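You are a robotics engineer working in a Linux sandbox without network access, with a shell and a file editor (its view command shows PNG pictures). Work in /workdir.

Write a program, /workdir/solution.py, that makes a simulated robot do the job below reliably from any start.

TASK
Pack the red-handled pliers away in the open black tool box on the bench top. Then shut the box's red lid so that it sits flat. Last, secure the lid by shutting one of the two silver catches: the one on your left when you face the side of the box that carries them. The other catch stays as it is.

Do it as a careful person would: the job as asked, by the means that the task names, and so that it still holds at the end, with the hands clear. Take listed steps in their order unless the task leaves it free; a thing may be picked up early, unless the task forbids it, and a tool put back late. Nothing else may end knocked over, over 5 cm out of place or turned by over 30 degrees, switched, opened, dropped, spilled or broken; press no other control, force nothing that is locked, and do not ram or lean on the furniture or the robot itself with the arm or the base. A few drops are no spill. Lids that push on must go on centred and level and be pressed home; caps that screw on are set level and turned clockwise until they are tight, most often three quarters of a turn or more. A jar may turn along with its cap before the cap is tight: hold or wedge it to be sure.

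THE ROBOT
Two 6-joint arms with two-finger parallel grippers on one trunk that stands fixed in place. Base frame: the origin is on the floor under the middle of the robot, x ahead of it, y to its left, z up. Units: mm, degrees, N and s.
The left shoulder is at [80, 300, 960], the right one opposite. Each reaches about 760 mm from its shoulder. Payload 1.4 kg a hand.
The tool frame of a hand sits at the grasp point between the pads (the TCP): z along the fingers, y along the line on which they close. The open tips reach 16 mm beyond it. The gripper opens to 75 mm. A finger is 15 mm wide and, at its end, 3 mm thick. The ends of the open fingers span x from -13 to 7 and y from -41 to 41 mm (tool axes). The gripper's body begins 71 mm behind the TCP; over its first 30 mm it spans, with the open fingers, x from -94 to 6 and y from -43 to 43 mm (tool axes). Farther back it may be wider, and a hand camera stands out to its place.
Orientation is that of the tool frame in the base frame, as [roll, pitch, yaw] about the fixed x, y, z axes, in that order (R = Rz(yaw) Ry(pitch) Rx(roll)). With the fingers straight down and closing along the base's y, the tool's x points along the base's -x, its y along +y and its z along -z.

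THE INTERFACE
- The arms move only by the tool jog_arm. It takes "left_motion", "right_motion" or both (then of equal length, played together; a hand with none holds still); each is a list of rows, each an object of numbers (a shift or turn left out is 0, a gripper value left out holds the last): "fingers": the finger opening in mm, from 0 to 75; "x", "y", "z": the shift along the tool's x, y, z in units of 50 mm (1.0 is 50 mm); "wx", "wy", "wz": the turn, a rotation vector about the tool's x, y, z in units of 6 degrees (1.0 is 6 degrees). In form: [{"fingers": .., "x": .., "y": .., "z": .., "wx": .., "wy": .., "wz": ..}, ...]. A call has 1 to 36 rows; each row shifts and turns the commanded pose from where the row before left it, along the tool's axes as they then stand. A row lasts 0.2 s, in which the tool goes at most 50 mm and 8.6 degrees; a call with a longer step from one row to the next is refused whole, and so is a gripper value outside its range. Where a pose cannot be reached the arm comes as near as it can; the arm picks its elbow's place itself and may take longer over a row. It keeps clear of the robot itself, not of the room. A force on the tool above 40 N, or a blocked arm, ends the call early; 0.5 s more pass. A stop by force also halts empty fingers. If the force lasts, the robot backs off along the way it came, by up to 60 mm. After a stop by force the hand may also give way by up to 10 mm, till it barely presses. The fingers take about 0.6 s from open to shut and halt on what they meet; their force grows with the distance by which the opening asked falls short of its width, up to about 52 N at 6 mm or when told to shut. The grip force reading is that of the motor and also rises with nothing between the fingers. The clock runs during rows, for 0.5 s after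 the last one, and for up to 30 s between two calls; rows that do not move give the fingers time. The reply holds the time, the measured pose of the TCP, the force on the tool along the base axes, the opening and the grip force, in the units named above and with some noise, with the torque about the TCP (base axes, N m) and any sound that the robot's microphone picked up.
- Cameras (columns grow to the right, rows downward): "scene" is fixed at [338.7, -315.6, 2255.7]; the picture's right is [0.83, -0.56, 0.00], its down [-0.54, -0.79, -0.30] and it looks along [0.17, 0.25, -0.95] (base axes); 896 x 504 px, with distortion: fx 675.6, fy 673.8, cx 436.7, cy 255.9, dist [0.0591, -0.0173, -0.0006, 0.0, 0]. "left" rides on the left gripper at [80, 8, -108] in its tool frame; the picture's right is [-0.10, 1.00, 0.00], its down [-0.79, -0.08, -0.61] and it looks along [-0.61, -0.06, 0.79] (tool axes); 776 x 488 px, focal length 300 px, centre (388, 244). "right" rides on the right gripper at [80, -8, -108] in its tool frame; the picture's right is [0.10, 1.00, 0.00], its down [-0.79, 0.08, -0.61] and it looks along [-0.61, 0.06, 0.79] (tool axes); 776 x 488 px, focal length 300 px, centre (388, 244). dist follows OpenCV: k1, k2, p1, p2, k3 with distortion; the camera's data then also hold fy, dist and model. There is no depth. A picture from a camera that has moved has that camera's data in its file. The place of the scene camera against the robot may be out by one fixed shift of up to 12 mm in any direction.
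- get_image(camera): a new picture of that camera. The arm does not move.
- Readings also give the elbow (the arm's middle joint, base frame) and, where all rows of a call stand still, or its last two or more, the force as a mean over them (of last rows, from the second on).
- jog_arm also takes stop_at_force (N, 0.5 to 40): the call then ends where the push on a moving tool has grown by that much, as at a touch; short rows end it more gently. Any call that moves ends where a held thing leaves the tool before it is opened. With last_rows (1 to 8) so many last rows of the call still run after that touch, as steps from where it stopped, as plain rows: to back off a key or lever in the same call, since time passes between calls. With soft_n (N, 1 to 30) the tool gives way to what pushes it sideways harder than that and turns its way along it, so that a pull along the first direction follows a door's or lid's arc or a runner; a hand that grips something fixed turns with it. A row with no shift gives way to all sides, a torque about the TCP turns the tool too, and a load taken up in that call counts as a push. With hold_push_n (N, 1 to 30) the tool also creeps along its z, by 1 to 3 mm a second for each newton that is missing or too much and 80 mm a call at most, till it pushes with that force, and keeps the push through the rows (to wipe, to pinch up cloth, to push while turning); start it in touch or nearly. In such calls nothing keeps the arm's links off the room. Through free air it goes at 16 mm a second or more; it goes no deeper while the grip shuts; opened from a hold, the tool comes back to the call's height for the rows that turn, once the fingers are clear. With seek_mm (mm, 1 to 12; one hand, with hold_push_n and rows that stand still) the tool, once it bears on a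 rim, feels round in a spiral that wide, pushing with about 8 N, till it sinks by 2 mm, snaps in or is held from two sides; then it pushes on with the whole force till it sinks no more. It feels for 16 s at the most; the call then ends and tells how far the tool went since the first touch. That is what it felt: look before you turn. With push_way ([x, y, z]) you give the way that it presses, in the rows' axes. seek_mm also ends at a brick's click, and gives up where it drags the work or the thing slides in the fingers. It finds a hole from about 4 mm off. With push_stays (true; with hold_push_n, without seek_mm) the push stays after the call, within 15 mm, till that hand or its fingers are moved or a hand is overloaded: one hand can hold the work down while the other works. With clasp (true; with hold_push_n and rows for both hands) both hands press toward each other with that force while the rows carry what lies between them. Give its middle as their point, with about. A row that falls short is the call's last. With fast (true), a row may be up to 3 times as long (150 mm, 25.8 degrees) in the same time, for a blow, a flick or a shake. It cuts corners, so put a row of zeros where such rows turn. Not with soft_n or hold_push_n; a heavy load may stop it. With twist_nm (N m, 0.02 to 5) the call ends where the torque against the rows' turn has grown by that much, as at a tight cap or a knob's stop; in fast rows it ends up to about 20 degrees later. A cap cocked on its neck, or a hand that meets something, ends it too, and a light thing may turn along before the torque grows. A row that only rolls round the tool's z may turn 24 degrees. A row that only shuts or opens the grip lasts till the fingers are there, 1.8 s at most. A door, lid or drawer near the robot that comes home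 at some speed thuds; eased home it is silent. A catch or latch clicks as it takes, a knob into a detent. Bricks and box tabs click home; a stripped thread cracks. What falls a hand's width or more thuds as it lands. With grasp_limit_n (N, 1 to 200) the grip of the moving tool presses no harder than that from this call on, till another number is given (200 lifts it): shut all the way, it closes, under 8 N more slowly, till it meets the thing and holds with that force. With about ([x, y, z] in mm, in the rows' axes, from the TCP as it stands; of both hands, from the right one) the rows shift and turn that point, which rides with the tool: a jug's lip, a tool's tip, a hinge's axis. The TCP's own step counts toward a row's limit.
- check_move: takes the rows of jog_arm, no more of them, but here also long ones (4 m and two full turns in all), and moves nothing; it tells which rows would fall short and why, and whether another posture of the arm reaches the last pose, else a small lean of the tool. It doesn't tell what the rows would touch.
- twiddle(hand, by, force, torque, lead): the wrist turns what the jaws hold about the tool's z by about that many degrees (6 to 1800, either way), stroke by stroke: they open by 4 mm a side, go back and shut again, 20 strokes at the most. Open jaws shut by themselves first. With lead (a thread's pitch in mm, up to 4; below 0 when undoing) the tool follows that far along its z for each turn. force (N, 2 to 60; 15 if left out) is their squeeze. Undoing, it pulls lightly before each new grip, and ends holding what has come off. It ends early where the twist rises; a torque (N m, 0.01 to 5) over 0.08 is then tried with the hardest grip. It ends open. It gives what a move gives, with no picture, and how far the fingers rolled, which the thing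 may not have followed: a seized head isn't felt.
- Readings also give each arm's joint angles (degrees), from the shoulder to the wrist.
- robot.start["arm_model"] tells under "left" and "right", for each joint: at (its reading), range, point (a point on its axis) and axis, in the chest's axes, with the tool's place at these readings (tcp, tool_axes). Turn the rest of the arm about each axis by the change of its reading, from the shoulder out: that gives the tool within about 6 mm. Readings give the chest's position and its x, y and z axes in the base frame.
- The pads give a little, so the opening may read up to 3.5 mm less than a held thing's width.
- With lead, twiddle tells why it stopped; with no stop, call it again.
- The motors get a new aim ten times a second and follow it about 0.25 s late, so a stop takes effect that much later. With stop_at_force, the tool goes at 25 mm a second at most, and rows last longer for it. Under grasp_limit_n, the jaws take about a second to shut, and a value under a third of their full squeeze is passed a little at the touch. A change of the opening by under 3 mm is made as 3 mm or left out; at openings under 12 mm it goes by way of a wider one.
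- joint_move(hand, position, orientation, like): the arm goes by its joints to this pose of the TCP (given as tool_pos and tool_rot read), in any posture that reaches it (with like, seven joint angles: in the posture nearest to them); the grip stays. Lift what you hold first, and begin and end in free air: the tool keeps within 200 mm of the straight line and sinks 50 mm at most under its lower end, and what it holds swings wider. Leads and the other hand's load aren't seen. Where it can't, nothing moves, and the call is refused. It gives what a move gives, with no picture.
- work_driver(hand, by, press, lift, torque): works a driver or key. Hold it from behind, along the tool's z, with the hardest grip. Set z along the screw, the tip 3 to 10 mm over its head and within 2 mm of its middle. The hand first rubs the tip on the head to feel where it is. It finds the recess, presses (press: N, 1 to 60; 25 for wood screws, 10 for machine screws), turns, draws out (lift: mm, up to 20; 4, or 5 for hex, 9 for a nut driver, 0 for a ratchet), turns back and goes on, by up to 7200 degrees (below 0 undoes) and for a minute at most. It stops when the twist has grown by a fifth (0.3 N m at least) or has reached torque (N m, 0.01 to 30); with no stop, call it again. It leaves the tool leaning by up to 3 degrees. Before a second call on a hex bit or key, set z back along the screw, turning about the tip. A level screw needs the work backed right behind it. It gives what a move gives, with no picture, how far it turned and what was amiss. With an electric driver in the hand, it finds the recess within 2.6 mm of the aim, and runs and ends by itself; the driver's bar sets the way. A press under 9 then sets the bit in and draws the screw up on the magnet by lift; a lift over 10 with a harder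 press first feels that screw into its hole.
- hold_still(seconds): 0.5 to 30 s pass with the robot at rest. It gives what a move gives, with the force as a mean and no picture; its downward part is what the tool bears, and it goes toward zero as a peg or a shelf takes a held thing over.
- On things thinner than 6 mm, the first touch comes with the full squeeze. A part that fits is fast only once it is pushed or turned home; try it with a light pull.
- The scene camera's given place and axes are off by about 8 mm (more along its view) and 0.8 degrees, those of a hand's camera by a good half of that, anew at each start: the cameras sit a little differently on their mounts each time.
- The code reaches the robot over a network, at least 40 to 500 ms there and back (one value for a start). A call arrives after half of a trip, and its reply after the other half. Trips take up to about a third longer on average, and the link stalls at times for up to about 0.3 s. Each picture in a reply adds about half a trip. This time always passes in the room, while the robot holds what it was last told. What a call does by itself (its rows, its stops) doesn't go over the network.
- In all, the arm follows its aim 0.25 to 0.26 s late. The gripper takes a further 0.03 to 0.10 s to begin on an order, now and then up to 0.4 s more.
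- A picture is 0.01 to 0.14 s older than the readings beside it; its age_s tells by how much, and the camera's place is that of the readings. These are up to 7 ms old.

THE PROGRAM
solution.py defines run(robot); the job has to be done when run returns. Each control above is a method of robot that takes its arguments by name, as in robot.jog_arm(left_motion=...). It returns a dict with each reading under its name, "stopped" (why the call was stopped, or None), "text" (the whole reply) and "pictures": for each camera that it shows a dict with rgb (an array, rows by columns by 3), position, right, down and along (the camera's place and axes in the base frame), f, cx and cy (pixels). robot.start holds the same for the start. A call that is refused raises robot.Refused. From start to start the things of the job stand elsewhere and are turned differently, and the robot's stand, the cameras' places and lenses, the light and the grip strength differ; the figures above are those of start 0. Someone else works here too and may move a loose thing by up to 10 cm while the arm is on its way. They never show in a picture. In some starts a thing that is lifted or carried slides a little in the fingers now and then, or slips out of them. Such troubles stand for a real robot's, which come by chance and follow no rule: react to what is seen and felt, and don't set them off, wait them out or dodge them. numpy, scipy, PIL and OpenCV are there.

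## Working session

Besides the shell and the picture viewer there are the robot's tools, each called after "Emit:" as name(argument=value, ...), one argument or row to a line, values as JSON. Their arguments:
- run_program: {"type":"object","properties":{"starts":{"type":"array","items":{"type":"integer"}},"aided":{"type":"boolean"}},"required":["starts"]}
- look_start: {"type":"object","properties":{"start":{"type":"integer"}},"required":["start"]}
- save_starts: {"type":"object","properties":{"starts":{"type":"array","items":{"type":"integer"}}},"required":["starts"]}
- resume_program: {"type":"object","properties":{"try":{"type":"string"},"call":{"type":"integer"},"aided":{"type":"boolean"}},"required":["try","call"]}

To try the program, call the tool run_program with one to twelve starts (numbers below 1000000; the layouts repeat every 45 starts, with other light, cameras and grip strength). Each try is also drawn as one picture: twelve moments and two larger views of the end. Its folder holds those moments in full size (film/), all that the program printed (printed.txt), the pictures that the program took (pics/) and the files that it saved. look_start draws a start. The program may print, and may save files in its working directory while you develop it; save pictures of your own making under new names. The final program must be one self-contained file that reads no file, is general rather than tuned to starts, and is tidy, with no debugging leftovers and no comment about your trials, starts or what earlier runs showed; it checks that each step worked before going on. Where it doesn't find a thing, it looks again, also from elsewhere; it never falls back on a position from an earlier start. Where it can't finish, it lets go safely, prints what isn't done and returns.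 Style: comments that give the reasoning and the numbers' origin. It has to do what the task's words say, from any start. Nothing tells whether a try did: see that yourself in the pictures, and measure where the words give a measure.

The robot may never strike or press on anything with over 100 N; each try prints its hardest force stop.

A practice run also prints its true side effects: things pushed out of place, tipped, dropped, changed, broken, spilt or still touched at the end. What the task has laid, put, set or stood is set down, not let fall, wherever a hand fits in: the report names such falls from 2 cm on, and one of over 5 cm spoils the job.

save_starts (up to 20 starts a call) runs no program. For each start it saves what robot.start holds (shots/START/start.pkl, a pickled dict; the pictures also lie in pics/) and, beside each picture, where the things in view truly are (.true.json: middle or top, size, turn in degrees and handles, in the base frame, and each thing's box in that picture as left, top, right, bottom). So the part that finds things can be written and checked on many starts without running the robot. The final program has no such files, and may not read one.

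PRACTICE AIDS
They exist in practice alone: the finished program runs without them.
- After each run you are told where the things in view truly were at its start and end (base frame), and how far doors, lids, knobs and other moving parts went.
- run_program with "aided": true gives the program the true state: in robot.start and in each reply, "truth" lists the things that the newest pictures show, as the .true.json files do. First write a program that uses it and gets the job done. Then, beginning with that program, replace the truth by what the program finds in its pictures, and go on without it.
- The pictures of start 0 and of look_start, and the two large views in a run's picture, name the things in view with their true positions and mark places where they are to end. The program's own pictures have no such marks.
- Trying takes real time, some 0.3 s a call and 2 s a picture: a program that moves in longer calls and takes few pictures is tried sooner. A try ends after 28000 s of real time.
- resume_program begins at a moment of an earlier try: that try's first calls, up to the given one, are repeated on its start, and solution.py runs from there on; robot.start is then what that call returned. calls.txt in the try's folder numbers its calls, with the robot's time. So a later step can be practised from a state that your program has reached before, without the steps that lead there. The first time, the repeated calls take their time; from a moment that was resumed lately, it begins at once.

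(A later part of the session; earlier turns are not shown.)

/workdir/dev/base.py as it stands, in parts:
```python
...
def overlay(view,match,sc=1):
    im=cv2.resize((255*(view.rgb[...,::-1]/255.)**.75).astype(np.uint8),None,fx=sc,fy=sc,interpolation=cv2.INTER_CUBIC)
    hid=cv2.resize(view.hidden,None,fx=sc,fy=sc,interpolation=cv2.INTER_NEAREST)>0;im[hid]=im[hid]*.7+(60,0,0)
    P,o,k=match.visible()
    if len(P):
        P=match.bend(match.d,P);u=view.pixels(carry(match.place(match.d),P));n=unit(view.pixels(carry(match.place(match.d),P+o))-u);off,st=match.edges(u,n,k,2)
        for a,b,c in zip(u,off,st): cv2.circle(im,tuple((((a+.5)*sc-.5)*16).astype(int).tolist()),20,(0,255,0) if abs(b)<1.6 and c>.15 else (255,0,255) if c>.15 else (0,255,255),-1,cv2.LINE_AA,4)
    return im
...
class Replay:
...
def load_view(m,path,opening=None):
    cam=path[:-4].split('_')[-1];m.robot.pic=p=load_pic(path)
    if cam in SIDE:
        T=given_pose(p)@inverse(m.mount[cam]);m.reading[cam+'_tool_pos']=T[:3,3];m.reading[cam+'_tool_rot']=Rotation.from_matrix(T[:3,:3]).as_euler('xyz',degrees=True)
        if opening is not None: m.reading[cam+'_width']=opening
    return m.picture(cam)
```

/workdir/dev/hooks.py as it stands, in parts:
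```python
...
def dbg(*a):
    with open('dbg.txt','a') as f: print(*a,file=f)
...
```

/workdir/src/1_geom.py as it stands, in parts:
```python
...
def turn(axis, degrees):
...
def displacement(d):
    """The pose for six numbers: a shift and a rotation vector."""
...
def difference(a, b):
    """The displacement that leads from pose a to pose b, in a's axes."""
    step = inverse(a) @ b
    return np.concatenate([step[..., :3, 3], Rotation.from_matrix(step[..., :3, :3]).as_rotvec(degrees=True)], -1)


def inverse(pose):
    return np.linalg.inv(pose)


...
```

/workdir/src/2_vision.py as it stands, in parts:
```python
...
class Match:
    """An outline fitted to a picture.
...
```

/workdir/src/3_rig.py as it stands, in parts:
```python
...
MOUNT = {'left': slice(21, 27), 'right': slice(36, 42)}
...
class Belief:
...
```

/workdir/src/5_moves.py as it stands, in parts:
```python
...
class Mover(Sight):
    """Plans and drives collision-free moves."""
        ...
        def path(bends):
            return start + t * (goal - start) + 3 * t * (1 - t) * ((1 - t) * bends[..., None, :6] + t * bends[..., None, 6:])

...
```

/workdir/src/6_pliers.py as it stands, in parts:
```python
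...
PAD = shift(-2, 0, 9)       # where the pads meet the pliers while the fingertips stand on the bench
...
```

```bash
cd /workdir && cat src/7_lid.py src/8_run.py && cat dev/hooks.py && cat pl.sh ev.sh build.sh
```

```text
# ---------------------------------------------------------------- the lid

LID_DEPTH, RAMP = LID_TOP - RIM, 23.0       # on a steeper ramp the lid slides off by itself


def lid_grip(box, plan, angle, back=0.0, ramp=0.0, opening=LID_DEPTH):
    """The tool astride the lid's near end: one pad on its top, one under its rim, the tips 19 mm in.

    The carry bar would be out of reach when the box is turned to the right."""
    y, first, last = np.moveaxis(plan, -1, 0)
    swing = last + (first - last) * angle / LID_OPEN
    return (box @ lid_frame(angle) @ shift(-199, y, RIM) @ turn('y', ramp) @ shift(3 - back, 0, opening / 2)
            @ turn('z', swing) @ turn('y', 90) @ turn('z', 90))


def plan_lid(arm, box):
    others = bench_block(20) + room_blocks(box) + catch_block(box, LEFT_CATCH)

    def score(plan):
        rooms = []
        for angle, *rest in [(LID_OPEN, 55), (LID_OPEN,), (80,), (55,), (25,), (5, 0, RAMP, OPEN), (5, 45, RAMP, OPEN)]:
            q, room = arm.reach(lid_grip(box, plan, angle, *rest))
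            balls = arm.balls(q, OPEN)
            rooms += [room, clearance(balls, others), clearance(balls, lid_block(box, angle) + body_blocks(box), BEYOND_FINGERS)]
        return np.minimum(least(*rooms), 35) - 0.1 * np.abs(plan[:, 1:]).sum(1) - 0.05 * np.abs(plan[:, 0] + 50)

    return maximise(score, (-65, -40, -40), (-10, 40, 40), 150)[0]


def take_lid(arms):
    plan = plan_lid(arms.arm('left'), arms.box)
    arms.grip('left', OPEN)
    arms.travel('left', lid_grip(arms.box, plan, LID_OPEN, 55))
    if not arms.box_stayed('left'):
        raise Trouble('the box was moved')
    arms.place('left', lid_grip(arms.box, plan, LID_OPEN, 35))
    arms.line('left', lid_grip(arms.box, plan, LID_OPEN))
    if abs(arms.grip('left', 0, 10) - LID_DEPTH) > 9:
        raise Trouble('the hand got no hold on the lid')
    return plan


def lid_load(box, angle):
    """The force that bears the lid at that grip, going by the arm's sag under it. It is in balance at 70 degrees."""
    return 3.2 * np.cos(np.radians(np.asarray(angle)[..., None] + 20)) * (box @ lid_frame(angle))[..., :3, 2]


def lower_lid(arms, plan):
    """Lead the lid down until the lower finger is just above the rim, and draw that finger out.

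    A level pad grips so well that it would drag the box along. Pitched down, it is a ramp."""
    angles = np.linspace(LID_OPEN, 22, 17)
    path, loads = arms.arm('left').joints(lid_grip(arms.box, plan, angles)), lid_load(arms.box, angles)
    for _ in range(3):      # after a stop, on from where the hand has got to
        reached = length(path - arms.angles('left')).argmin()
        if arms.follow('left', path[reached:], 12, loads[reached:]) or arms.opening('left') < 10:
            break
    if arms.opening('left') < 10 or length(path - arms.angles('left')).argmin() < len(path) - 3:
        raise Trouble('the lid could not be led down')
    arms.grip('left', OPEN)
    for angle in (10, 13, 16):      # the lid's weight bends the fingers down by 2 or 3 degrees of these
        arms.line('left', lid_grip(arms.box, plan, angle, 0, RAMP, OPEN), 8, lid_load(arms.box, angle))
        arms.settle('left', lid_grip(arms.box, plan, angle, 0, RAMP, OPEN), 4)
        arms.line('left', lid_grip(arms.box, plan, angle, 45, RAMP, OPEN), 8, lid_load(arms.box, angle))
        if arms.grip('left', 0, 10) < 10:       # the fingers meet: they are out
            arms.lid = 0
            return
        arms.grip('left', OPEN)
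    raise Trouble('a finger does not come out from under the lid')


def see_lid(arms):
    """Find out whether the lid is shut, ajar or open, by which outline fits a close view of the box's near end."""
    arms.belief = arms.belief.loosen(BOX, (8, 8, 2))
    for eye in ((-420, 120, 330), (-380, 260, 300), (-400, 0, 400)):
        arms.view_from('left', *carry(arms.box, [(-130, 0, 120), eye]))
        if arms.fit_lid('left'):
            return arms.lid
    raise Trouble('the lid cannot be made out')


def shut_lid(arms):
    if see_lid(arms) == LID_OPEN:
        lower_lid(arms, take_lid(arms))
        see_lid(arms)
    if arms.lid != 0:
        raise Trouble('the lid does not lie flat')
    arms.clicked = False        # only what is heard from now on can be the catch


# ---------------------------------------------------------------- the catch
# The catch takes up to 40 N to click home, but the box slides under a few. So the left hand
# pushes back just as hard from behind, and a little downward, which adds to the bench's friction.

HOLD_WAY, SEAT_PUSH, SEAT_OPENING = np.array([0, -0.87, -0.5]), np.array([0, -2.0, -4.0]), 50.0
CATCH_TAB = 63.0        # from the pivot; the catch ends at 70
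MOST_PUSH = 34.0        # the robot stops at a reading of 40 N, and the joints' friction adds to that


def shut_box_blocks(box):
    return bench_block(20) + room_blocks(box) + body_blocks(box) + lid_block(box, 0)


def seat(box, plan):
    """The tool astride the lid's back edge, one fingertip on its top and one on its back, where neither can slip."""
    x, slant, lean = np.moveaxis(plan, -1, 0)
    between_tips = shift(x, HINGE[0] - SEAT_OPENING / 2 * np.cos(np.radians(slant)), LID_TOP - SEAT_OPENING / 2 * np.sin(np.radians(slant)))
    return box @ between_tips @ turn('x', -slant) @ turn('y', -lean) @ DOWN @ shift(z=-16)


def plan_hold(arm, box):
    """A stiff posture for the left hand, about opposite the catch."""
    others, force = shut_box_blocks(box) + lid_fittings(box, 0), MOST_PUSH * box[:3, :3] @ HOLD_WAY

    def score(plan):
        rooms = []
        for back in (45, 0):
            q, room = arm.reach(seat(box, plan) @ shift(z=-back))
            balls = arm.balls(q, SEAT_OPENING)
            rooms += [room - 5, clearance(balls, others, BEYOND_FINGERS), 20 + 2 * clearance(balls, others, BEYOND_TIPS)]
        bend = arm.give(q, force)
        return np.minimum(least(*rooms, 15 + joint_room(q + bend)), 20) - 0.5 * length(bend) - 0.1 * np.abs(plan[:, 0] - LEFT_CATCH)

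    return maximise(score, (-170, 25, -20), (-100, 50, 65), 200)[0]


def hold_box(arms):
    plan = plan_hold(arms.arm('left'), arms.box)
    arms.grip('left', SEAT_OPENING)
    arms.travel('left', seat(arms.box, plan) @ shift(z=-45))
    if not arms.box_stayed('left'):
        raise Trouble('the box was moved')
    arms.place('left', seat(arms.box, plan) @ shift(z=-10), 3)
    arms.line('left', seat(arms.box, plan), 8, arms.box[:3, :3] @ SEAT_PUSH)
    if length(difference(seat(arms.box, plan), arms.tool('left'))[1:3]) > 15:
        raise Trouble('the lid is not felt where it would lie if it were flat')


def catch_touch(box, plan, angle, depth=0.0, radius=46.0):
    """The tool with its shut fingertips on the catch's outer face, while that stands at this angle."""
    heading, tilt, roll, last_heading, last_tilt = np.moveaxis(plan, -1, 0)
    share = np.clip(angle / CATCH_OPEN, 0, 1)
    place = carry(catch_frame(LEFT_CATCH, angle), [(0, depth - 15 - TIP_RADIUS, radius)])[0]
    tip = pointing(place, last_heading + share * (heading - last_heading), last_tilt + share * (tilt - last_tilt), roll)
    return box @ tip @ inverse(TIP)


def plan_catch(arm, box, others):
    def score(plan):
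        rooms = []
        for angle, depth, back in [(90, -20, 60), (90, -20, 0), (60, 0, 0), (30, 0, 0), (0, 0, 50), (0, 0, 0)]:
            q, room = arm.reach(catch_touch(box, plan, angle, depth) @ shift(z=-back))
            balls = arm.balls(q, 0)
            rooms += [room, 10 + clearance(balls, others), 10 + 2 * clearance(balls, catch_block(box, LEFT_CATCH, angle), BEYOND_TIPS)]
        bend = arm.give(q, MOST_PUSH * box[:3, 1])
        square_on = catch_touch(box, plan, 0)[:, :3, 2] @ box[:3, 1]
        return np.minimum(least(*rooms, 15 + joint_room(q + bend)), 25) + 40 * square_on - length(bend)

    # The camera can stand out to either side of the hand, and the two cases lie far apart.
    tries = [maximise(score, (50, 50, roll - 90, 30, 50), (100, 95, roll + 90, 100, 95), 120) for roll in (-90, 90)]
    return max(tries, key=lambda found: found[1])[0]


def raise_catch(arms, plan):
    """From below, the right fingertips swing the catch up against its keeper. Its pivot's friction keeps it there."""
    arms.grip('right', 0)
    arms.travel('right', catch_touch(arms.box, plan, CATCH_OPEN, -20) @ shift(z=-60))
    arms.look('right')
    arms.line('right', catch_touch(arms.box, plan, CATCH_OPEN, -20))
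    arc = np.stack([catch_touch(arms.box, plan, angle) for angle in np.linspace(CATCH_OPEN, 4, 13)])
    arms.follow('right', arms.arm('right').joints(arc), 8)
    arms.line('right', catch_touch(arms.box, plan, 4, -14))


def press_catch(arms, plan):
    """Push on the catch's free end, harder each time, until it clicks."""
    way, touch, aim = arms.box[:3, 1], catch_touch(arms.box, plan, 4, -3, CATCH_TAB), CATCH_TAB
    for _ in range(4):      # leverage counts, so a touch that comes out low or high is made again
        arms.line('right', catch_touch(arms.box, plan, 4, -16, aim))
        arms.line('right', catch_touch(arms.box, plan, 4, -3, aim), 5, 1.5 * way)
        miss = (touch - arms.tool('right'))[2, 3]
        if abs(miss) < 2.5:
            break
        aim += 0.8 * miss
    arms.follow('right', [arms.angles('right')], 8, 5 * way)
    for push in (15, 21, MOST_PUSH):
        if arms.clicked or arms.distance('right', touch) > 25:
            break
        if not arms.squeeze({'left': arms.box[:3, :3] @ (push * HOLD_WAY - SEAT_PUSH), 'right': (push - 5) * way}):
            break


def shut_catch(arms):
    if not arms.clicked:
        hold_box(arms)
        others = shut_box_blocks(arms.box) + catch_block(arms.box, RIGHT_CATCH) + arms.arm('left').blocks(arms.angles('left'))
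        plan = plan_catch(arms.arm('right'), arms.box, others)
        raise_catch(arms, plan)
        press_catch(arms, plan)
    if not arms.clicked:
        raise Trouble('the catch did not click home')


# ---------------------------------------------------------------- the job

def get_ready(arms):
    arms.find_box()
    for hand in SIDE:
        arms.park(OTHER[hand])
        arms.calibrate(hand)


def stand_clear(arms):
    """Draw back from whatever the hands are at, the one that pushes first. A hand with the pliers keeps them."""
    for hand in ('right', 'left'):
        if not arms.parked(hand) and not arms.holds(hand):
            if arms.reading[hand + '_grip_force'] > 5 and arms.opening(hand) > 9:
                arms.grip(hand, OPEN)
            arms.lift_off(hand)
    for hand in ('right', 'left'):
        arms.park(hand)


def attempt(arms, step, *more):
    """Carry out a step; what went wrong, if anything."""
    try:
        step(arms, *more)
    except (Trouble, arms.robot.Refused) as trouble:
        return str(trouble)


STEPS = [(get_ready, 'finding the tool box'), (pack_pliers, 'packing the pliers'),
         (shut_lid, 'shutting the lid'), (shut_catch, 'shutting the left catch')]


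def run(robot):
    arms = Mover(robot)
    for i, (step, _) in enumerate(STEPS):
        for _ in range(4):      # each step takes up its work from whatever state it finds
            trouble = attempt(arms, step)
            if not trouble:
                break
            if arms.box_known:
                attempt(arms, stand_clear)
                attempt(arms, Mover.survey)
        else:
            print('Not done: %s; %s.' % (', '.join(name for _, name in STEPS[i:]), trouble))
            break
    for hand in filter(arms.holds, SIDE):
        if attempt(arms, put_back, hand) or arms.holds(hand):
            print('The %s hand still has the pliers, as it found no place to set them down.' % hand)
    if arms.box_known and attempt(arms, stand_clear):
        print('The hands are not drawn back.')


# ======== DEV ONLY
import threading as _th,os as _os,pickle as _pk,time as _time
_t=_th.Timer(1500,lambda:(print('WATCHDOG',flush=True),_os._exit(3)));_t.daemon=True;_t.start()
np.set_printoptions(precision=1,suppress=True,linewidth=220)
def dbg(*a):
    with open('dbg.txt','a') as f: print(*a,file=f)
def _extra(l): return [x for x in l['text'].split('\n') if x and not x.startswith(('stops so far','clock','left_','right_','chest','left joints','right joints','stopped'))]
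class _Count:
    def __init__(s,r): s._r=r;s.start=r.start;s.n=0;s.truth=r.start.get('truth');s.np=0
    def __getattr__(s,k):
        f=getattr(s._r,k)
        if k=='Refused': return f
        def g(**kw):
            s.n+=1;r=f(**kw)
            if 'truth' in r and r['truth']: s.truth=r['truth']
            return r
        return g
_ri=Rig.__init__
def _init(s,robot): _ri(s,_Count(robot))
Rig.__init__=_init
_jog=Rig.jog
def jog(s,mo,**o):
    ok=_jog(s,mo,**o);l=s.reading
    if not ok or _extra(l): dbg(f"   #{s.robot.n} {list(mo)} STOP/TEXT",l['stopped'],_extra(l))
    return ok
Rig.jog=jog
_fol=Rig.follow
def follow(s,hand,path,pace=30,push=(0,0,0),**o):
    ok=_fol(s,hand,path,pace,push,**o);l=s.reading;T=s.arm(hand).tool(path[-1])
    dbg(f"   #{s.robot.n} t={l['clock']:.0f} {hand[0]} to",T[:3,3],'err',s.tool(hand)[:3,3]-T[:3,3],'dq',s.angles(hand)-path[-1],'F',l[hand+'_wrist_force'],'w',l[hand+'_width'],'' if not np.any(push) else ('push',np.round(np.reshape(push,(-1,3))[-1]).tolist()))
    return ok
Rig.follow=follow
_gr=Rig.grip
def grip(s,hand,*a,**o):
    w=_gr(s,hand,*a,**o);dbg(f"   #{s.robot.n} grip {hand}",a,o,'->',w,s.reading[hand+'_grip_force']);return w
Rig.grip=grip
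def _overlay(view,match):
    im=(255*(np.clip(view.rgb[...,::-1],0,255)/255.)**.75).astype(np.uint8);hid=view.hidden>0;im[hid]=im[hid]*.8+(40,0,0)
    if match is not None:
        P,o,k=match.visible()
        if len(P):
            P=match.bend(match.d,P);u=view.pixels(carry(match.place(match.d),P));n=unit(view.pixels(carry(match.place(match.d),P+o))-u);off,st=match.edges(u,n,k,2)
            for a,b,c in zip(u,off,st): cv2.circle(im,tuple((a*16).astype(int).tolist()),20,(0,255,0) if abs(b)<1.6 and c>.15 else (255,0,255) if c>.15 else (0,255,255),-1,cv2.LINE_AA,4)
    return im
_ms=[]
_ob=Belief.observe
def observe(s,*a,**k):
    m,b=_ob(s,*a,**k);_ms.append((m,b));return m,b
Belief.observe=observe
def _taken(s):
    t=[m for m,b in _ms if b is s.belief];return t[0] if t else (max([m for m,b in _ms],key=lambda m:m.found) if _ms else None)
_lk=Sight.look
def look(s,camera,*a,**k):
    _ms.clear();T0=s.tool(camera) if camera in SIDE else np.eye(4);B0=s.box
    v=_lk(s,camera,*a,**k);m=_taken(s);T1=s.tool(camera) if camera in SIDE else np.eye(4)
    dbg(f" #{s.robot.n} look {camera}",v.has_box,m and (int(m.found),m.seen,m.d),'tries',len(_ms),'box',s.belief.x[BOX],'tcp-in-box moved',(inverse(s.box)@T1)[:3,3]-(inverse(B0)@T0)[:3,3],*((s.belief.x[OFFSETS[camera]],s.belief.x[SHOULDER[camera]]) if camera in SIDE else ()))
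    cv2.imwrite(f'v{s.robot.n:03d}_{camera}.jpg',_overlay(v,m));return v
Sight.look=look
_fp=Sight.find_pliers
def find_pliers(s,view,*a,**k):
    _ms.clear();ok=_fp(s,view,*a,**k);m=_taken(s)
    dbg(f" #{s.robot.n} pliers",ok,m and (int(m.found),m.seen),'tries',len(_ms),s.belief.x[PLIERS],round(s.spread),[(t['centre'],t['yaw']) for t in (s.robot.truth or []) if t['name']=='pliers'])
    cv2.imwrite(f'v{s.robot.n:03d}_pliers.jpg',_overlay(view,m));return ok
Sight.find_pliers=find_pliers
_lm=Rig.learn_mount
def learn_mount(s,hand,views):
    _ms.clear();ok=_lm(s,hand,views);m=_taken(s);dbg(' mount',hand,ok,int(m.found),m.seen,s.belief.x[MOUNT[hand]]);return ok
Rig.learn_mount=learn_mount
def snap(s,*cams):
    for c in cams:
        r=s.robot.get_image(camera=c);cv2.imwrite(f'v{s.robot.n:03d}_snap_{c}.jpg',r['pictures'][c]['rgb'][...,::-1])
    dbg(f' #{s.robot.n} truth',*[f"{t['name'][-5:]}={t['now']}" if 'now' in t else f"{t['name'][-6:]}@{[round(v) for v in t['centre']]}/{t.get('yaw')}/{t.get('tilt')}" for t in (s.robot.truth or []) if 'centre' in t and 'right' not in t['name'] and ('box' in t['name'] or 'pliers' in t['name'])])
_st=Rig.settle
def settle(s,hand,tool,*a):
    n=s.robot.n;_st(s,hand,tool,*a);dbg(f'   #{s.robot.n} settle {s.robot.n-n}x err',s.tool(hand)[:3,3]-tool[:3,3])
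Rig.settle=settle
def keep(s,**extra):
    d={k:v for k,v in s.__dict__.items() if k not in('robot','belief')};d['reading']={k:v for k,v in s.reading.items() if k!='pictures'}
    _pk.dump((d,s.belief.x,s.belief.covariance,extra),open(f'state_{s.robot.n}.pkl','wb'));dbg('  KEPT',s.robot.n)
def resume(cls,robot):
    import base64
    d,x,c,extra=_pk.loads(base64.b64decode(_STATE));s=cls.__new__(cls);s.__dict__.update(d);s.belief=Belief(x,c);s.robot=_Count(robot);return s,extra

_fl=Sight.fit_lid
def fit_lid(s,camera):
    _ms.clear();ok=_fl(s,camera);dbg(f' #{s.robot.n} fit_lid',ok,s.lid,[(int(m.found),m.seen) for m,b in _ms],s.belief.x[BOX]);m=_taken(s);cv2.imwrite(f'v{s.robot.n:03d}_lid.jpg',_overlay(m.view,m));return ok
Sight.fit_lid=fit_lid
def _wrap(name):
    f=globals()[name]
    def g(arms,*a,**k):
        if name in('pick_up','nudge','hand_over','lay_down','take_lid'): keep(arms)
        dbg('==',name,f'#{arms.robot.n}',*[x if np.ndim(x)<2 else '' for x in (a if name!='nudge' else a[0])]);r=f(arms,*a,**k)
        if arms.robot.truth: snap(arms,'scene')
        return r
    globals()[name]=g
for _n in ('take_lid','lower_lid','raise_catch','press_catch','shut_catch','hold_box','nudge','pick_up','hand_over','lay_down'):
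    if _n in globals(): _wrap(_n)

_sq=Rig.squeeze
def squeeze(s,forces):
    ok=_sq(s,forces);dbg(f'   #{s.robot.n} squeeze',*[(h,round(float(length(f))),carry(inverse(s.box)@s.tool(h),[(0,0,16)])[0]) for h,f in forces.items()]);return ok
Rig.squeeze=squeeze

_sl=see_load
def see_load(arms):
    _ms.clear();L=arms.load['right'];_sl(arms);m=_taken(arms);dbg(f' #{arms.robot.n} see_load',m.good,int(m.found),m.seen,[int(x.found) for x,_ in _ms],'moved',difference(L,arms.load['right']),'pliers at',(arms.tool('right')@arms.load['right'])[:3,3])
    cv2.imwrite(f'v{arms.robot.n:03d}_load.jpg',_overlay(m.view,m))
    if arms.robot.truth: snap(arms,'scene')
see_load.__name__='see_load'
for _n in ('plan_lay',):
    def _w(f=globals()[_n],n=_n):
        def g(*a):
            r=f(*a)
            import inspect
            if 'rate_lays' not in [x.function for x in inspect.stack()[:4]]: dbg('  ',n,a[1],round(float(r[1]),1))
            return r
        return g
    globals()[_n]=_w()

_at=attempt
def attempt(arms,step,*more):
    t=_at(arms,step,*more)
    if t: dbg('TROUBLE',step.__name__,t);print('trouble:',t)
    return t
_fa=Rig.fix_aim
def fix_aim(s,hand): _fa(s,hand);dbg(f'   #{s.robot.n} fix_aim',hand,not s.astray[hand])
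Rig.fix_aim=fix_aim
STEPS=[(globals()[f.__name__] if f.__name__!='g' else f,n) for f,n in STEPS]
#!/bin/bash
# pl.sh run : the pliers part of a log
f=/workdir/runs/$1/dbg.txt; a=$(grep -n -m1 " pliers " $f | cut -d: -f1); n=$(grep -n -m1 "== take_lid" $f | cut -d: -f1)
sed -n "${a:-1},${n:-\$}p" $f | grep -v "KEPT\|settle 0x" | sed -e 's/dq \[[^]]*\]//' -e 's/array//g' -e 's/np.float64//' -e 's/  */ /g' -e 's/, (\[[^]]*\]))/)/' -e 's/tcp-in-box //' -e 's/ x lid=105.0 catch=90.0//' -e 's/\.0\([],) ]\)/\1/g' | cut -c1-${2:-130}
#!/bin/bash
# ev.sh 037 : events of all starts of a run
for r in /workdir/runs/$1_*; do echo "== $(basename $r): $(grep -h "^==" $r/dbg.txt | awk '{printf "%s ", $2}' | sed -e 's/take_lid lower_lid/LID/g' -e 's/shut_catch hold_box raise_catch press_catch/CATCH/g')"; grep -h "TROUBLE\|STOP/TEXT" $r/dbg.txt | grep -v "None \['heard: \(thud\|click\)'\]" | sed -e 's/; the commanded pose is now the measured one//' -e 's/STOP.TEXT//' | cut -c1-${2:-170} | head -${3:-8}; grep -h " pliers " $r/dbg.txt | tail -1 | cut -c1-120; done
#!/bin/bash
# ./build.sh -> final solution.py ; ./build.sh dev [script] [state.pkl] -> with dev hooks
cd /workdir
cat src/*.py > solution.py
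if [ "$1" = dev ]; then cat dev/hooks.py $2 >> solution.py; fi
if [ -n "$3" ]; then echo "_STATE='$(base64 -w0 $3)'" >> solution.py; fi
python3 -m py_compile solution.py && rm -rf __pycache__ && wc -l solution.py
```

View /workdir/runs/042_start60/v037_right.jpg

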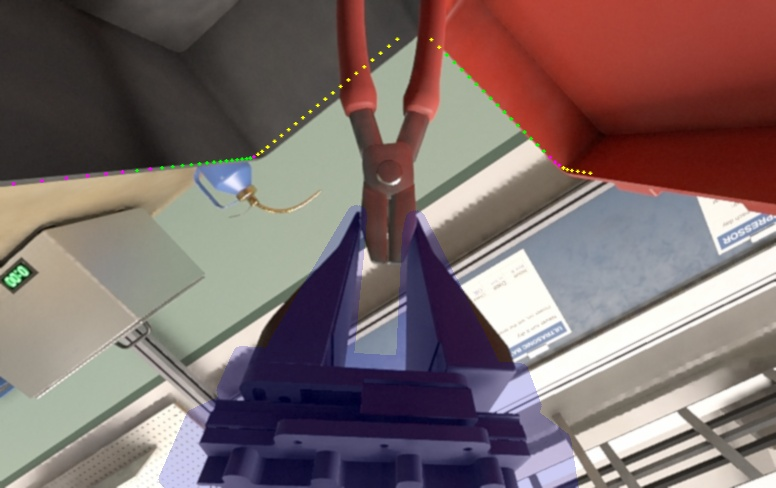

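View /workdir/runs/042_start48/v058_left.jpg

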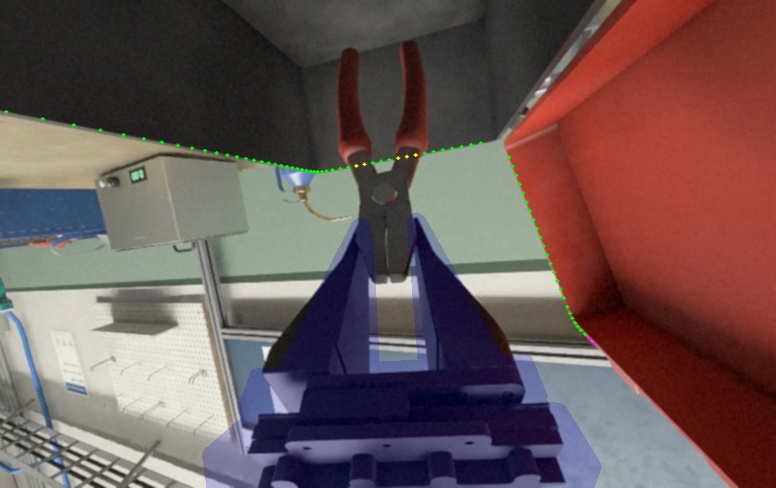

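```bash
cd /workdir && cat dev/base.py dev/sub.py; ls runs | awk -F_ '{print $1}' | uniq -c | tail -12; grep -h "see_load" runs/03[6-9]*/dbg.txt runs/04*/dbg.txt | cut -c1-150 | head -50; ./pl.sh 042_start60 140 | sed -n 8,40p
```

```text
import glob,os,pickle,json,time,sys
for _f in sorted(glob.glob('/workdir/src/*.py')): exec(compile(open(_f).read(),_f,'exec'))
np.set_printoptions(precision=1,suppress=True,linewidth=200)
def truebox(things):
    lid=[x for x in things if x['name']=='tool box lid'][0]
    ax=-np.array(lid['axis']); yaw=np.degrees(np.arctan2(ax[1],ax[0]))
    cs=[x for x in things if x['name']=='tool box left catch']
    if cs:
        d=np.array(lid['pivot'])-cs[0]['pivot'];y2=np.degrees(np.arctan2(d[1],d[0])-np.arctan2(214,112));yaw=(yaw+y2)/2
    p=np.array(lid['pivot'])-carry(turn('z',yaw),[(0,106,123)])[0];return np.r_[p[:2],yaw]
def truepliers(things):
    T=[x for x in things if x['name']=='pliers']
    return np.r_[T[0]['centre'][:2],T[0]['yaw']] if T else None
def things(s): return json.load(open(f'/workdir/shots/{s}/pics/000_scene.true.json'))['things']
def wrap(d): d=np.array(d,float);d[2]=(d[2]+180)%360-180;return d
class Fake:
    def __init__(s,n):
        s.start=pickle.load(open(f'/workdir/shots/{n}/start.pkl','rb'));s.start['truth']=things(n);s.start.setdefault('stopped',None);s.start.setdefault('text','');s.n=0
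    def __getattr__(s,k):
        def f(**kw):
            s.n+=1;return s.start
        return f
def overlay(view,match,sc=1):
    im=cv2.resize((255*(view.rgb[...,::-1]/255.)**.75).astype(np.uint8),None,fx=sc,fy=sc,interpolation=cv2.INTER_CUBIC)
    hid=cv2.resize(view.hidden,None,fx=sc,fy=sc,interpolation=cv2.INTER_NEAREST)>0;im[hid]=im[hid]*.7+(60,0,0)
    P,o,k=match.visible()
    if len(P):
        P=match.bend(match.d,P);u=view.pixels(carry(match.place(match.d),P));n=unit(view.pixels(carry(match.place(match.d),P+o))-u);off,st=match.edges(u,n,k,2)
        for a,b,c in zip(u,off,st): cv2.circle(im,tuple((((a+.5)*sc-.5)*16).astype(int).tolist()),20,(0,255,0) if abs(b)<1.6 and c>.15 else (255,0,255) if c>.15 else (0,255,255),-1,cv2.LINE_AA,4)
    return im
def load_pic(path):
    p=json.load(open(path[:-4]+'.json'));p['rgb']=cv2.imread(path)[...,::-1].copy();return p
class Replay:
    def __init__(s): s.pic=None
    def get_image(s,camera): return dict(pictures={camera:s.pic})
def load_state(run):
    f=sorted(glob.glob(f'/workdir/runs/{run}/state_*.pkl'))[0];d,x,c,extra=pickle.load(open(f,'rb'))
    m=Mover.__new__(Mover);m.spread=0.;m.pliers_known=False;m.clutter=np.zeros(CELLS.shape[:2],bool);m.__dict__.update(d);m.belief=Belief(x,c);m.robot=Replay();return m
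def load_view(m,path,opening=None):
    cam=path[:-4].split('_')[-1];m.robot.pic=p=load_pic(path)
    if cam in SIDE:
        T=given_pose(p)@inverse(m.mount[cam]);m.reading[cam+'_tool_pos']=T[:3,3];m.reading[cam+'_tool_rot']=Rotation.from_matrix(T[:3,:3]).as_euler('xyz',degrees=True)
        if opening is not None: m.reading[cam+'_width']=opening
    return m.picture(cam)
def sub(p,a,b,n=1):
    p='/workdir/'+p;s=open(p).read();assert s.count(a)==n,(p,a,s.count(a));open(p,'w').write(s.replace(a,b))
def swap(p,start,end,new):
    p='/workdir/'+p;s=open(p).read();a=s.index(start);b=s.index(end,a+1) if end else len(s);open(p,'w').write(s[:a]+new+s[b:])
      6 031
      1 032
      3 033
     12 034
      1 035
     10 036
     11 037
     11 038
      1 039
     10 040
      1 041
     10 042
 #47 see_load True 49 70 moved [ 0.6 -1.9 -1.8 -1.4 -2.8  2.3] pliers at [ 594.8 -166.6  970.1]
 #61 see_load True 52 75 moved [ 0.4 -5.6 -1.2 -0.2 -0.9 -2.4] pliers at [ 588.9 -175.6  942.1]
 #37 see_load False 32 56 moved [0. 0. 0. 0. 0. 0.] pliers at [ 595.8  -39.6 1079.1]
 #39 see_load True 70 77 moved [-1.9  2.1 -2.3 -0.  -3.7 -2.1] pliers at [ 662.3 -133.9  975.6]
 #44 see_load False 19 22 moved [0. 0. 0. 0. 0. 0.] pliers at [ 592.5 -231.9 1007.6]
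 #49 see_load False 32 35 moved [0. 0. 0. 0. 0. 0.] pliers at [ 636.6 -182.9 1035.2]
 #53 see_load True 67 73 moved [ 1.7  2.5  2.2  0.2 -0.3 -1. ] pliers at [ 587.7 -211.3  982.5]
 #50 see_load True 70 78 moved [-0.1  2.2 -2.2 -0.1 -1.5 -1.7] pliers at [ 604.3 -205.1  964.5]
 #87 see_load False 53 92 moved [0. 0. 0. 0. 0. 0.] pliers at [ 652.3 -134.3  961.3]
 #95 see_load False 52 92 moved [0. 0. 0. 0. 0. 0.] pliers at [ 651.6 -133.7  960.9]
 #104 see_load False 50 92 moved [0. 0. 0. 0. 0. 0.] pliers at [ 651.  -133.4  961. ]
 #118 see_load True 62 92 moved [ 1.9 -4.4 -6.3 -2.4 -4.   3.4] pliers at [ 661.5 -131.6  964.8]
 #127 see_load True 53 79 moved [ 0.5 -0.6 -1.5  0.2 -0.6 -0.2] pliers at [ 665.1 -131.4  968.8]
 #135 see_load False 49 80 moved [ 0.  0.  0.  0.  0. -0.] pliers at [ 665.3 -131.4  969.8]
 #150 see_load False 50 83 moved [ 0.  0.  0.  0.  0. -0.] pliers at [ 609.4 -146.2  963.1]
 #158 see_load False 50 83 moved [ 0.  0.  0.  0.  0. -0.] pliers at [ 608.8 -145.9  962.9]
 #168 see_load False 50 83 moved [ 0.  0.  0.  0.  0. -0.] pliers at [ 608.5 -145.8  963.4]
 #182 see_load False 48 82 moved [ 0.  0.  0.  0.  0. -0.] pliers at [ 609.7 -145.8  967.5]
 #190 see_load False 52 84 moved [ 0.  0.  0.  0.  0. -0.] pliers at [ 610.1 -145.3  969.4]
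 #198 see_load False 49 81 moved [ 0.  0.  0.  0.  0. -0.] pliers at [ 610.7 -145.1  970.4]
 #56 see_load True 45 65 moved [ 0.  -1.4 -1.  -0.4 -3.7  2.3] pliers at [ 602.  -220.2  975.5]
 #38 see_load True 72 92 moved [-2.3 -2.6 -1.8  0.   1.9 -4.2] pliers at [ 592.1 -171.6 1070.9]
 #40 see_load True 67 71 moved [-0.3  1.8  0.5 -0.6 -1.1 -2. ] pliers at [ 588.9 -165.2  972.9]
 #37 see_load False 28 46 moved [ 0.  0.  0. -0. -0.  0.] pliers at [ 615.9 -252.2 1007.4]
 #37 see_load False 32 57 moved [ 0.  0. -0.  0.  0.  0.] pliers at [ 592.  -204.1 1001.2]
 #57 see_load True 43 65 moved [ 0.4 -2.9 -1.6 -1.  -3.2 -1.4] pliers at [ 600.5 -181.7  971.3]
 #49 see_load True 43 65 moved [-0.4 -1.6  1.1  0.1 -0.5  0.9] pliers at [ 657.1 -172.5  976.1]
 #43 see_load True 63 92 [63, 61, 66] moved [ 1.4  0.5 -0.5 -0.1 -0.4 -1.6] pliers at [ 574.8 -109.  1228.2]
 #47 see_load True 72 87 [61, 63, 72] moved [ 1.8  4.9 -8.2 -6.4 -3.  -1.3] pliers at [ 602.5 -182.3 1056.5]
 #55 see_load True 76 92 [76, 78, 76] moved [ 1.4 -2.  -0.7  0.2 -1.4 -0.6] pliers at [ 606.7 -138.6  968.8]
 #49 see_load True 65 84 [65, 69, 70] moved [ 0.3 -1.3 -0.1 -0.2 -0.2 -1. ] pliers at [ 596.7 -155.1 1061.1]
 #54 see_load True 65 92 [65, 64, 64] moved [-0.  -0.  -0.3 -0.  -0.1  1.9] pliers at [ 588.5 -190.8  975.9]
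 #48 see_load True 59 83 [59, 63, 64] moved [-0.3  0.2  0.1  0.1 -0.5 -2.2] pliers at [ 644.6  -75.3 1074.3]
 #51 see_load True 60 80 [21, 53, 60] moved [-25.9  -4.4  -2.   -4.3  -2.8   3.7] pliers at [ 566.8 -162.7 1072.3]
 #65 see_load True 64 90 [59, 64, 68] moved [ 0.8  6.6 -4.5 -0.2 -0.4 -5. ] pliers at [ 606.7 -205.1 1036.1]
 #37 see_load True 70 92 [70, 69, 76] moved [-1.1 -2.3 -0.5  0.5 -1.9 -1.3] pliers at [ 592.6 -130.3 1097.5]
 #37 see_load True 72 92 [72, 72, 73] moved [ 0.1 -0.8 -0.1  0.6 -0.7 -0.1] pliers at [ 625.3 -136.5 1053.1]
 #47 see_load True 62 92 [56, 62, 53] moved [ 3.3 -3.4 -2.3  1.3 -2.7  3. ] pliers at [ 611.4 -231.3  967.5]
 #45 see_load True 68 92 [68, 71, 70] moved [-1.3  0.9 -0.1 -0.1 -0.5  2.3] pliers at [ 618.5 -176.1  975.7]
 #40 see_load True 69 92 [69, 69, 69] moved [ 0.3 -1.2  0.2 -0.3  0.1 -0.9] pliers at [ 614.1 -153.2  992.8]
 #52 see_load True 75 92 [75, 75, 74] moved [-2.2  2.   0.4  0.1  0.7  0.1] pliers at [ 586.3 -207.4  983.3]
 #58 see_load True 72 92 [72, 72, 76] moved [ 2.1  1.   0.5 -0.5 -0.4 -0.6] pliers at [ 590.9 -111.6 1013.7]
 #66 see_load False 22 84 [2, 18, 22] moved [-0. -0. -0. -0. -0.  0.] pliers at [ 605.7 -105.3 1077.4]
 #56 see_load True 76 92 [76, 76, 76] moved [-0.7 -1.5 -0.7  0.  -0.8  1. ] pliers at [ 626.7 -208.  1045. ]
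 #27 look right True (62, 67) tries 1 box [702. -11.8 -0.7] moved [1.2 1.7 1.5] [-0.3 0.4 0.1 2.9 1.4 -2.1] [ 0.2 0.2 -0.4]
 #27 pliers True (70, 92) tries 17 [ 665.1 -224.2 238.8] 0 [([670, -211, 868], -120)]
 #28 t=91 r to [ 623.5 -286.6 912.2] err [-0.4 -1.2 -8.1] F [7.8, -1.7, 1.4] w 50 
 #30 settle 2x err [ 0.1 -0.3 -0.1]
 #31 t=98 r to [ 630.5 -279.3 873.8] err [1.5 0.2 7.9] F [2.7, -1, 2.8] w 50 
 #32 t=100 r to [ 632.1 -279.1 881.7] err [-0.6 -0.4 -1.9] F [-1, -1.1, 1] w 49.9 ('push', [0, 0, -2])
 #33 grip right (0,) {} -> 24.8 52.1
 #34 t=105 r to [ 623.5 -286.6 912.2] err [-1.5 -0.2 -3.9] F [3.4, 1, -3.6] w 24.8 
 #35 truth pliers@[660, -216, 892]/-119.0/2 ol box@[710, -2, 921]/0.0/0
 plan_lay right 21.4
== lay_down #35 right 
 plan_lay right 21.4
 #36 t=112 r to [ 689.6 -3.5 1085.3] err [ 3.2 -10.5 2.3] F [1.3, -1, 0.8] w 23.9 
 #37 look right False (34, 69) tries 1 box [702. -11.8 -0.7] moved [0. 0. 0.] [-0.3 0.4 0.1 3. 1.4 -2.2] [ 0.3 0.1 -0.6]
 #38 look scene True (124, 144) tries 1 box [702.3 -11.7 -0.7] moved [-0.2 -0.3 0. ]
 #39 t=116 r to [ 689.8 -3.3 1085.3] err [ 2.8 -9.8 0.7] F [0.8, -1.2, -0.2] w 23.9 
 #43 settle 4x err [ 2.1 -4.4 -1. ]
 #44 t=129 r to [692.4 15.6 907.9] err [16.7 13.1 82.3] F [-1.2, -3.2, 7.1] w 23.9 
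 #45 t=134 r to [689.3 16.5 882.5] err [ 19.7 18.2 103.2] F [-4.5, -2.7, 7.2] w 23.9 
 #46 t=137 r to [709. 34.7 985.8] err [-3.1 4.6 1.4] F [-3.5, -4.8, 3.6] w 23.9 ('push', [0, 0, -4])
 #47 t=142 r to [ 689.8 -3.3 1085.3] err [-10.2 27.9 -10.3] F [9.4, 5.6, 0.5] w 23.9 
TROUBLE pack_pliers the hand does not get down far enough to let go
 #48 look scene True (141, 149) tries 1 box [721.9 9.9 2.4] moved [-19.4 16.8 0. ]
 plan_lay right 12.3
== lay_down #48 right 
 plan_lay right 12.3
 #49 t=149 r to [ 550.8 -109.5 1471.3] err [ 4.6 2. -7.3] F [4.6, 2.3, 2.7] w 23.9 
 #50 look right False (0, 0) tries 1 box [721.9 9.9 2.4] moved [0. 0. 0.] [-0.3 0.4 0.1 3. 1.4 -2.2] [ 0.7 0.2 -0.7]
 #51 look scene True (138, 158) tries 1 box [722.3 10.1 2.5] moved [-0.3 0.6 0. ]
 #52 t=153 r to [ 551.3 -109.5 1471.3] err [-3.8 -1.2 2.1] F [-2.7, -0.6, -6.5] w 23.9 
 #55 settle 3x err [-0.5 -0.3 -0. ]
 #57 t=171 r to [704.8 25.5 961.9] err [ 7.7 -3.6 33.5] F [3.5, 0.8, 1.7] w 23.9 
 #58 t=176 r to [694.1 30.9 883.7] err [ 27.8 -1.3 101. ] F [1.2, -2.3, 6.6] w 23.9 
```

```bash
cd /workdir && cat dev/sim.py; ls runs/042_start60/pics | head -8; cat runs/042_start60/pics/037_right.json | head -c 900
```

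```text
# kinematic dry run of solution.py: rows move an ideal arm; pictures are the start's
import sys,os,pickle,json,time,numpy as np
os.makedirs('/tmp/dry',exist_ok=True);os.chdir('/tmp/dry');open('dbg.txt','w')
exec(open('/workdir/solution.py').read())
class Dry:
    Refused=RuntimeError
    def __init__(s,n):
        s.start=pickle.load(open(f'/workdir/shots/{n}/start.pkl','rb'));s.start['truth']=json.load(open(f'/workdir/shots/{n}/pics/000_scene.true.json'))['things'];s.r=dict(s.start,stopped=None,text='');s.n=0
    def T(s,h):
        T=shift(*s.r[h+'_tool_pos']);T[:3,:3]=Rotation.from_euler('xyz',s.r[h+'_tool_rot'],degrees=True).as_matrix();return T
    def jog_arm(s,**k):
        s.n+=1;assert s.n<3000
        for h in SIDE:
            T=s.T(h);rows=k.get(h+'_motion',[]);assert len(rows)<=36
            for r in rows:
                d=np.array([r.get(a,0) for a in('x','y','z','wx','wy','wz')])*(50,50,50,6,6,6);assert length(d[:3])<=50 and length(d[3:])<=8.6,d
                T=T@displacement(d);s.r[h+'_width']=r.get('fingers',s.r[h+'_width'])
            s.r[h+'_tool_pos']=T[:3,3].tolist();s.r[h+'_tool_rot']=Rotation.from_matrix(T[:3,:3]).as_euler('xyz',degrees=True).tolist();s.r['clock']+=.2*len(rows)
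        return dict(s.r)
    def joint_move(s,**k): return dict(s.r)
    def hold_still(s,**k): return dict(s.r)
    def check_move(s,**k): return dict(s.r)
    def get_image(s,camera):
        s.n+=1;assert s.n<3000;p=dict(s.start['pictures'][camera])
        if camera in SIDE:
            T0=shift(*s.start[camera+'_tool_pos']);T0[:3,:3]=Rotation.from_euler('xyz',s.start[camera+'_tool_rot'],degrees=True).as_matrix()
            C=s.T(camera)@inverse(T0)@given_pose(p);p.update(position=C[:3,3],right=C[:3,0],down=C[:3,1],along=C[:3,2],rgb=0*p['rgb']+100)
        return dict(pictures={camera:p},stopped=None,text='')
Mover.calibrate=lambda s,h:None
def _g(s,h,o,f=200):
    s.jog({h:[{"fingers":float(o)}]})
    import inspect
    names=[fr.function for fr in inspect.stack()[:5]]
    if o==0 and 'take_lid' in names: s.jog({h:[{'fingers':55.}]});return 55
    if o==0:
        fr=inspect.stack()[1];L=fr.frame.f_locals
        if fr.function=='pick_up': o=pliers_width(L['plan'][0])
        if fr.function=='hand_over': o=pliers_width(L['taking'][0,3])
        if o: s.jog({h:[{"fingers":float(o)}]})
    return o
def _fp(s,view,inside=False):
    if not s.pliers_known:
        t=[t for t in s.robot.start['truth'] if t['name']=='pliers'][0];s.belief.x[PLIERS]=(*t['centre'][:2],t['yaw'])
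    s.pliers_known=True;return True
Mover.find_pliers=_fp
_pc=press_catch
def press_catch(a,p): _pc(a,p);a.clicked=True
def _fl(s,c): return True
Mover.grip=_g
_f0=Rig.follow
Rig.follow=lambda s,h,p,pace=30,push=None,**k:_f0(s,h,p,pace,(0,0,0),**k)
PLIERS_WEIGHT=0*PLIERS_WEIGHT
Rig.settle=lambda s,*a,**k:None
Mover.fit_lid=lambda s,c:True
for n in sys.argv[1:]:
    t=time.time();run(Dry(int(n)));print(n,'dry ok',round(time.time()-t,1))
000_left.json
000_left.png
000_right.json
000_right.png
000_scene.json
000_scene.png
001_scene.json
001_scene.png
{"position": [567.5, -395.5, 955.4], "right": [-0.8492, 0.4613, -0.257], "down": [-0.1215, 0.3031, 0.9452], "along": [0.5139, 0.8339, -0.2013], "f": 300.3, "cx": 388.0, "cy": 244.0, "age_s": 0.027}
```

```bash
cd /workdir && cat > dev/t60.py <<'EOF'
exec(open('/workdir/dev/base.py').read())
import re
def turned(load,angle): return PAD@turn('y',angle)@inverse(PAD)@load
def own(m,view,hand):
    cam=inverse(m.mount[hand]@displacement(m.belief.x[MOUNT[hand]]));tries=[]
    for a in sorted(range(-100,101,20),key=abs):
        def pose(d,a=a): return PAD@displacement(d[...,:6]*(6,1,6,3,7,3))@inverse(PAD)@turned(m.load[hand],a)
        t=Match(view,pliers_outline,lambda d,pose=pose:cam@pose(d),lambda d,p:p,6,3,[]);t.load=pose(t.d);t.a=a;tries.append(t)
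    return tries
def states(run):
    L=open(f'/workdir/runs/{run}/dbg.txt').read()
    for n,hand in re.findall(r'== lay_down #(\d+) (\w+)',L):
        f=f'/workdir/runs/{run}/state_{n}.pkl'
        if not os.path.exists(f): continue
        d,x,c,extra=pickle.load(open(f,'rb'));m=Mover.__new__(Mover);m.__dict__.update(d);m.belief=Belief(x,c);m.robot=Replay()
        nums=[int(k) for k in re.findall(r'#(\d+) look '+hand,L) if int(k)>int(n)]
        if nums and nums[0]-int(n)<6: yield m,hand,nums[0]
def pic_path(run,n,hand):
    return f'/workdir/runs/{run}/pics/{n:03d}_{hand}.png'
if __name__=='__main__':
  os.makedirs('/tmp/own',exist_ok=True)
  for r in sys.argv[1:]:
    for run in sorted(map(os.path.basename,glob.glob(f'/workdir/runs/{r}*'))):
        for m,hand,n in states(run):
            p=pic_path(run,n,hand)
            if not os.path.exists(p) or m.load[hand] is None: print(run,n,'no pic');continue
            v=load_view(m,p);t0=time.time();T=own(m,v,hand);b=max(T,key=lambda t:t.found*t.share);H=inverse(m.load[hand])@PAD
            d=difference(inverse(PAD)@m.load[hand],inverse(PAD)@b.load);H2=inverse(b.load)@PAD
            print(run,n,hand,'x',round(H[0,3]),'away' if (H[0,0]<0)==(H[0,3]<0) else 'toward','best',b.a,int(b.found),b.seen,'pivot',d[3:],'pad at',H2[:3,3],' | ',' '.join(f'{t.a}:{int(t.found)}/{t.seen}' for t in sorted(T,key=lambda t:-t.found*t.share)[1:3]),f'0:{int(T[0].found)}/{T[0].seen}',round(time.time()-t0,1),flush=True)
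            cv2.imwrite(f'/tmp/own/{run}_{n}.jpg',overlay(v,b))
EOF
ls runs/042_start60/pics | grep 037; (python3 dev/t60.py 037 038 > /tmp/a.txt 2>&1 &) ; python3 dev/t60.py 040 042; sleep 20; cat /tmp/a.txt
```

```text
037_right.json
037_right.png
040_start45 55 no pic
040_start47 46 no pic
040_start56 64 no pic
040_start59 78 no pic
040_start60 44 no pic
040_start60 54 no pic
040_start60 61 no pic
040_start60 72 no pic
040_start60 80 no pic
040_start65 36 right x -46 away best 0 34 92 pivot [-0.1  7.   1.6] pad at [-34.6  -0.8  25.4]  |  -20:32/92 60:14/70 0:34/92 1.1
040_start66 50 left x -35 toward best -100 12 65 pivot [  0.7 101.8   0.4] pad at [-30.8   0.   -0.8]  |  -80:6/60 20:5/75 0:4/68 1.1
040_start69 65 no pic
040_start70 50 no pic
040_start73 53 no pic
042_start45 35 no pic
042_start46 60 no pic
042_start48 58 left x 55 away best 80 6 78 pivot [  1.9 -68.5  -2.3] pad at [52.7 -0.3 -6.4]  |  100:3/57 60:3/77 0:0/21 0.7
042_start48 65 no pic
042_start48 73 no pic
042_start48 80 no pic
042_start49 47 right x -46 away best 20 17 84 pivot [ 0.4 21.9 -0.8] pad at [-46.1   0.2   6.8]  |  0:7/82 80:6/74 0:7/82 1.1
042_start50 54 left x 55 away best 40 18 78 pivot [ -0.7 -45.4   1.4] pad at [56.1  0.  -1.3]  |  80:12/78 60:11/78 0:0/24 0.8
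042_start51 67 no pic
042_start52 74 no pic
042_start56 46 no pic
042_start60 37 right x 58 away best 60 25 44 pivot [ -0.7 -33.2   5.2] pad at [ 55.6   0.4 -11.1]  |  40:24/42 20:24/53 0:16/36 0.7
042_start60 50 no pic
042_start70 69 no pic
037_start17 210 no pic
037_start18 69 no pic
037_start20 73 no pic
037_start21 51 no pic
037_start22 53 no pic
Traceback (most recent call last):
  File "/workdir/dev/t60.py", line 27, in <module>
    v=load_view(m,p);t0=time.time();T=own(m,v,hand);b=max(T,key=lambda t:t.found*t.share);H=inverse(m.load[hand])@PAD
  File "<string>", line 44, in load_view
  File "/workdir/src/3_rig.py", line 116, in picture
    view.pose, view.pose_for = pose(self.belief.x), pose
                               ~~~~^^^^^^^^^^^^^^^
  File "/workdir/src/3_rig.py", line 115, in pose
    return tool_pose(camera, q, x) @ self.mount[camera] @ displacement(x[MOUNT[camera]])
                                                          ~~~~~~~~~~~~^^^^^^^^^^^^^^^^^^
  File "/workdir/src/1_geom.py", line 37, in displacement
    pose = shift(d[..., 0], d[..., 1], d[..., 2])
                 ~^^^^^^^^
IndexError: index 0 is out of bounds for axis 0 with size 0
```

```bash
cd /workdir && ls runs/042_start45/pics | grep png | tr '\n' ' '; echo; ls runs/042_start45 | grep "^v" | tr '\n' ' '; echo; ls runs/042_start48/pics | grep png | tr '\n' ' '; echo; grep -n "get_image" runs/042_start48/calls.txt | sed -n 12,24p | cut -c1-100
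```

```text
000_left.png 000_right.png 000_scene.png 001_scene.png 005_scene.png 010_left.png 013_left.png 015_left.png 022_right.png 024_right.png 027_right.png 030_scene.png 033_right.png 037_right.png 045_scene.png 048_right.png 061_scene.png 063_right.png 067_left.png 068_left.png 072_left.png 073_scene.png 077_scene.png 087_scene.png 089_left.png 090_left.png 094_left.png 097_scene.png 100_right.png 105_scene.png 116_scene.png 117_scene.png 
v001_scene.jpg v004_scene.jpg v008_left.jpg v010_left.jpg v012_left.jpg v016_right.jpg v018_right.jpg v020_right.jpg v022_pliers.jpg v022_scene.jpg v024_pliers.jpg v024_right.jpg v027_pliers.jpg v027_right.jpg v033_snap_scene.jpg v035_right.jpg v045_snap_scene.jpg v047_pliers.jpg v047_right.jpg v050_left.jpg v051_lid.jpg v054_left.jpg v055_scene.jpg v059_snap_scene.jpg v067_snap_scene.jpg v069_left.jpg v070_lid.jpg v073_left.jpg v076_snap_scene.jpg v079_right.jpg v083_snap_scene.jpg v093_snap_scene.jpg v094_snap_scene.jpg 
000_left.png 000_right.png 000_scene.png 001_scene.png 005_scene.png 010_left.png 012_left.png 015_left.png 020_right.png 023_right.png 025_right.png 028_right.png 030_right.png 033_right.png 036_scene.png 039_right.png 043_right.png 053_scene.png 058_left.png 059_scene.png 072_scene.png 074_left.png 080_scene.png 083_left.png 089_scene.png 092_left.png 097_scene.png 100_left.png 105_scene.png 
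28:28 71.2 s get_image
30:30 77.4 s get_image
33:33 83.9 s get_image
41:41 96.7 s get_image
45:45 110.0 s get_image
46:46 110.6 s get_image
56:56 135.7 s get_image
58:58 141.4 s get_image
62:62 151.0 s get_image
65:65 154.3 s get_image
70:70 166.7 s get_image
73:73 169.8 s get_image
77:77 180.8 s get_image
```

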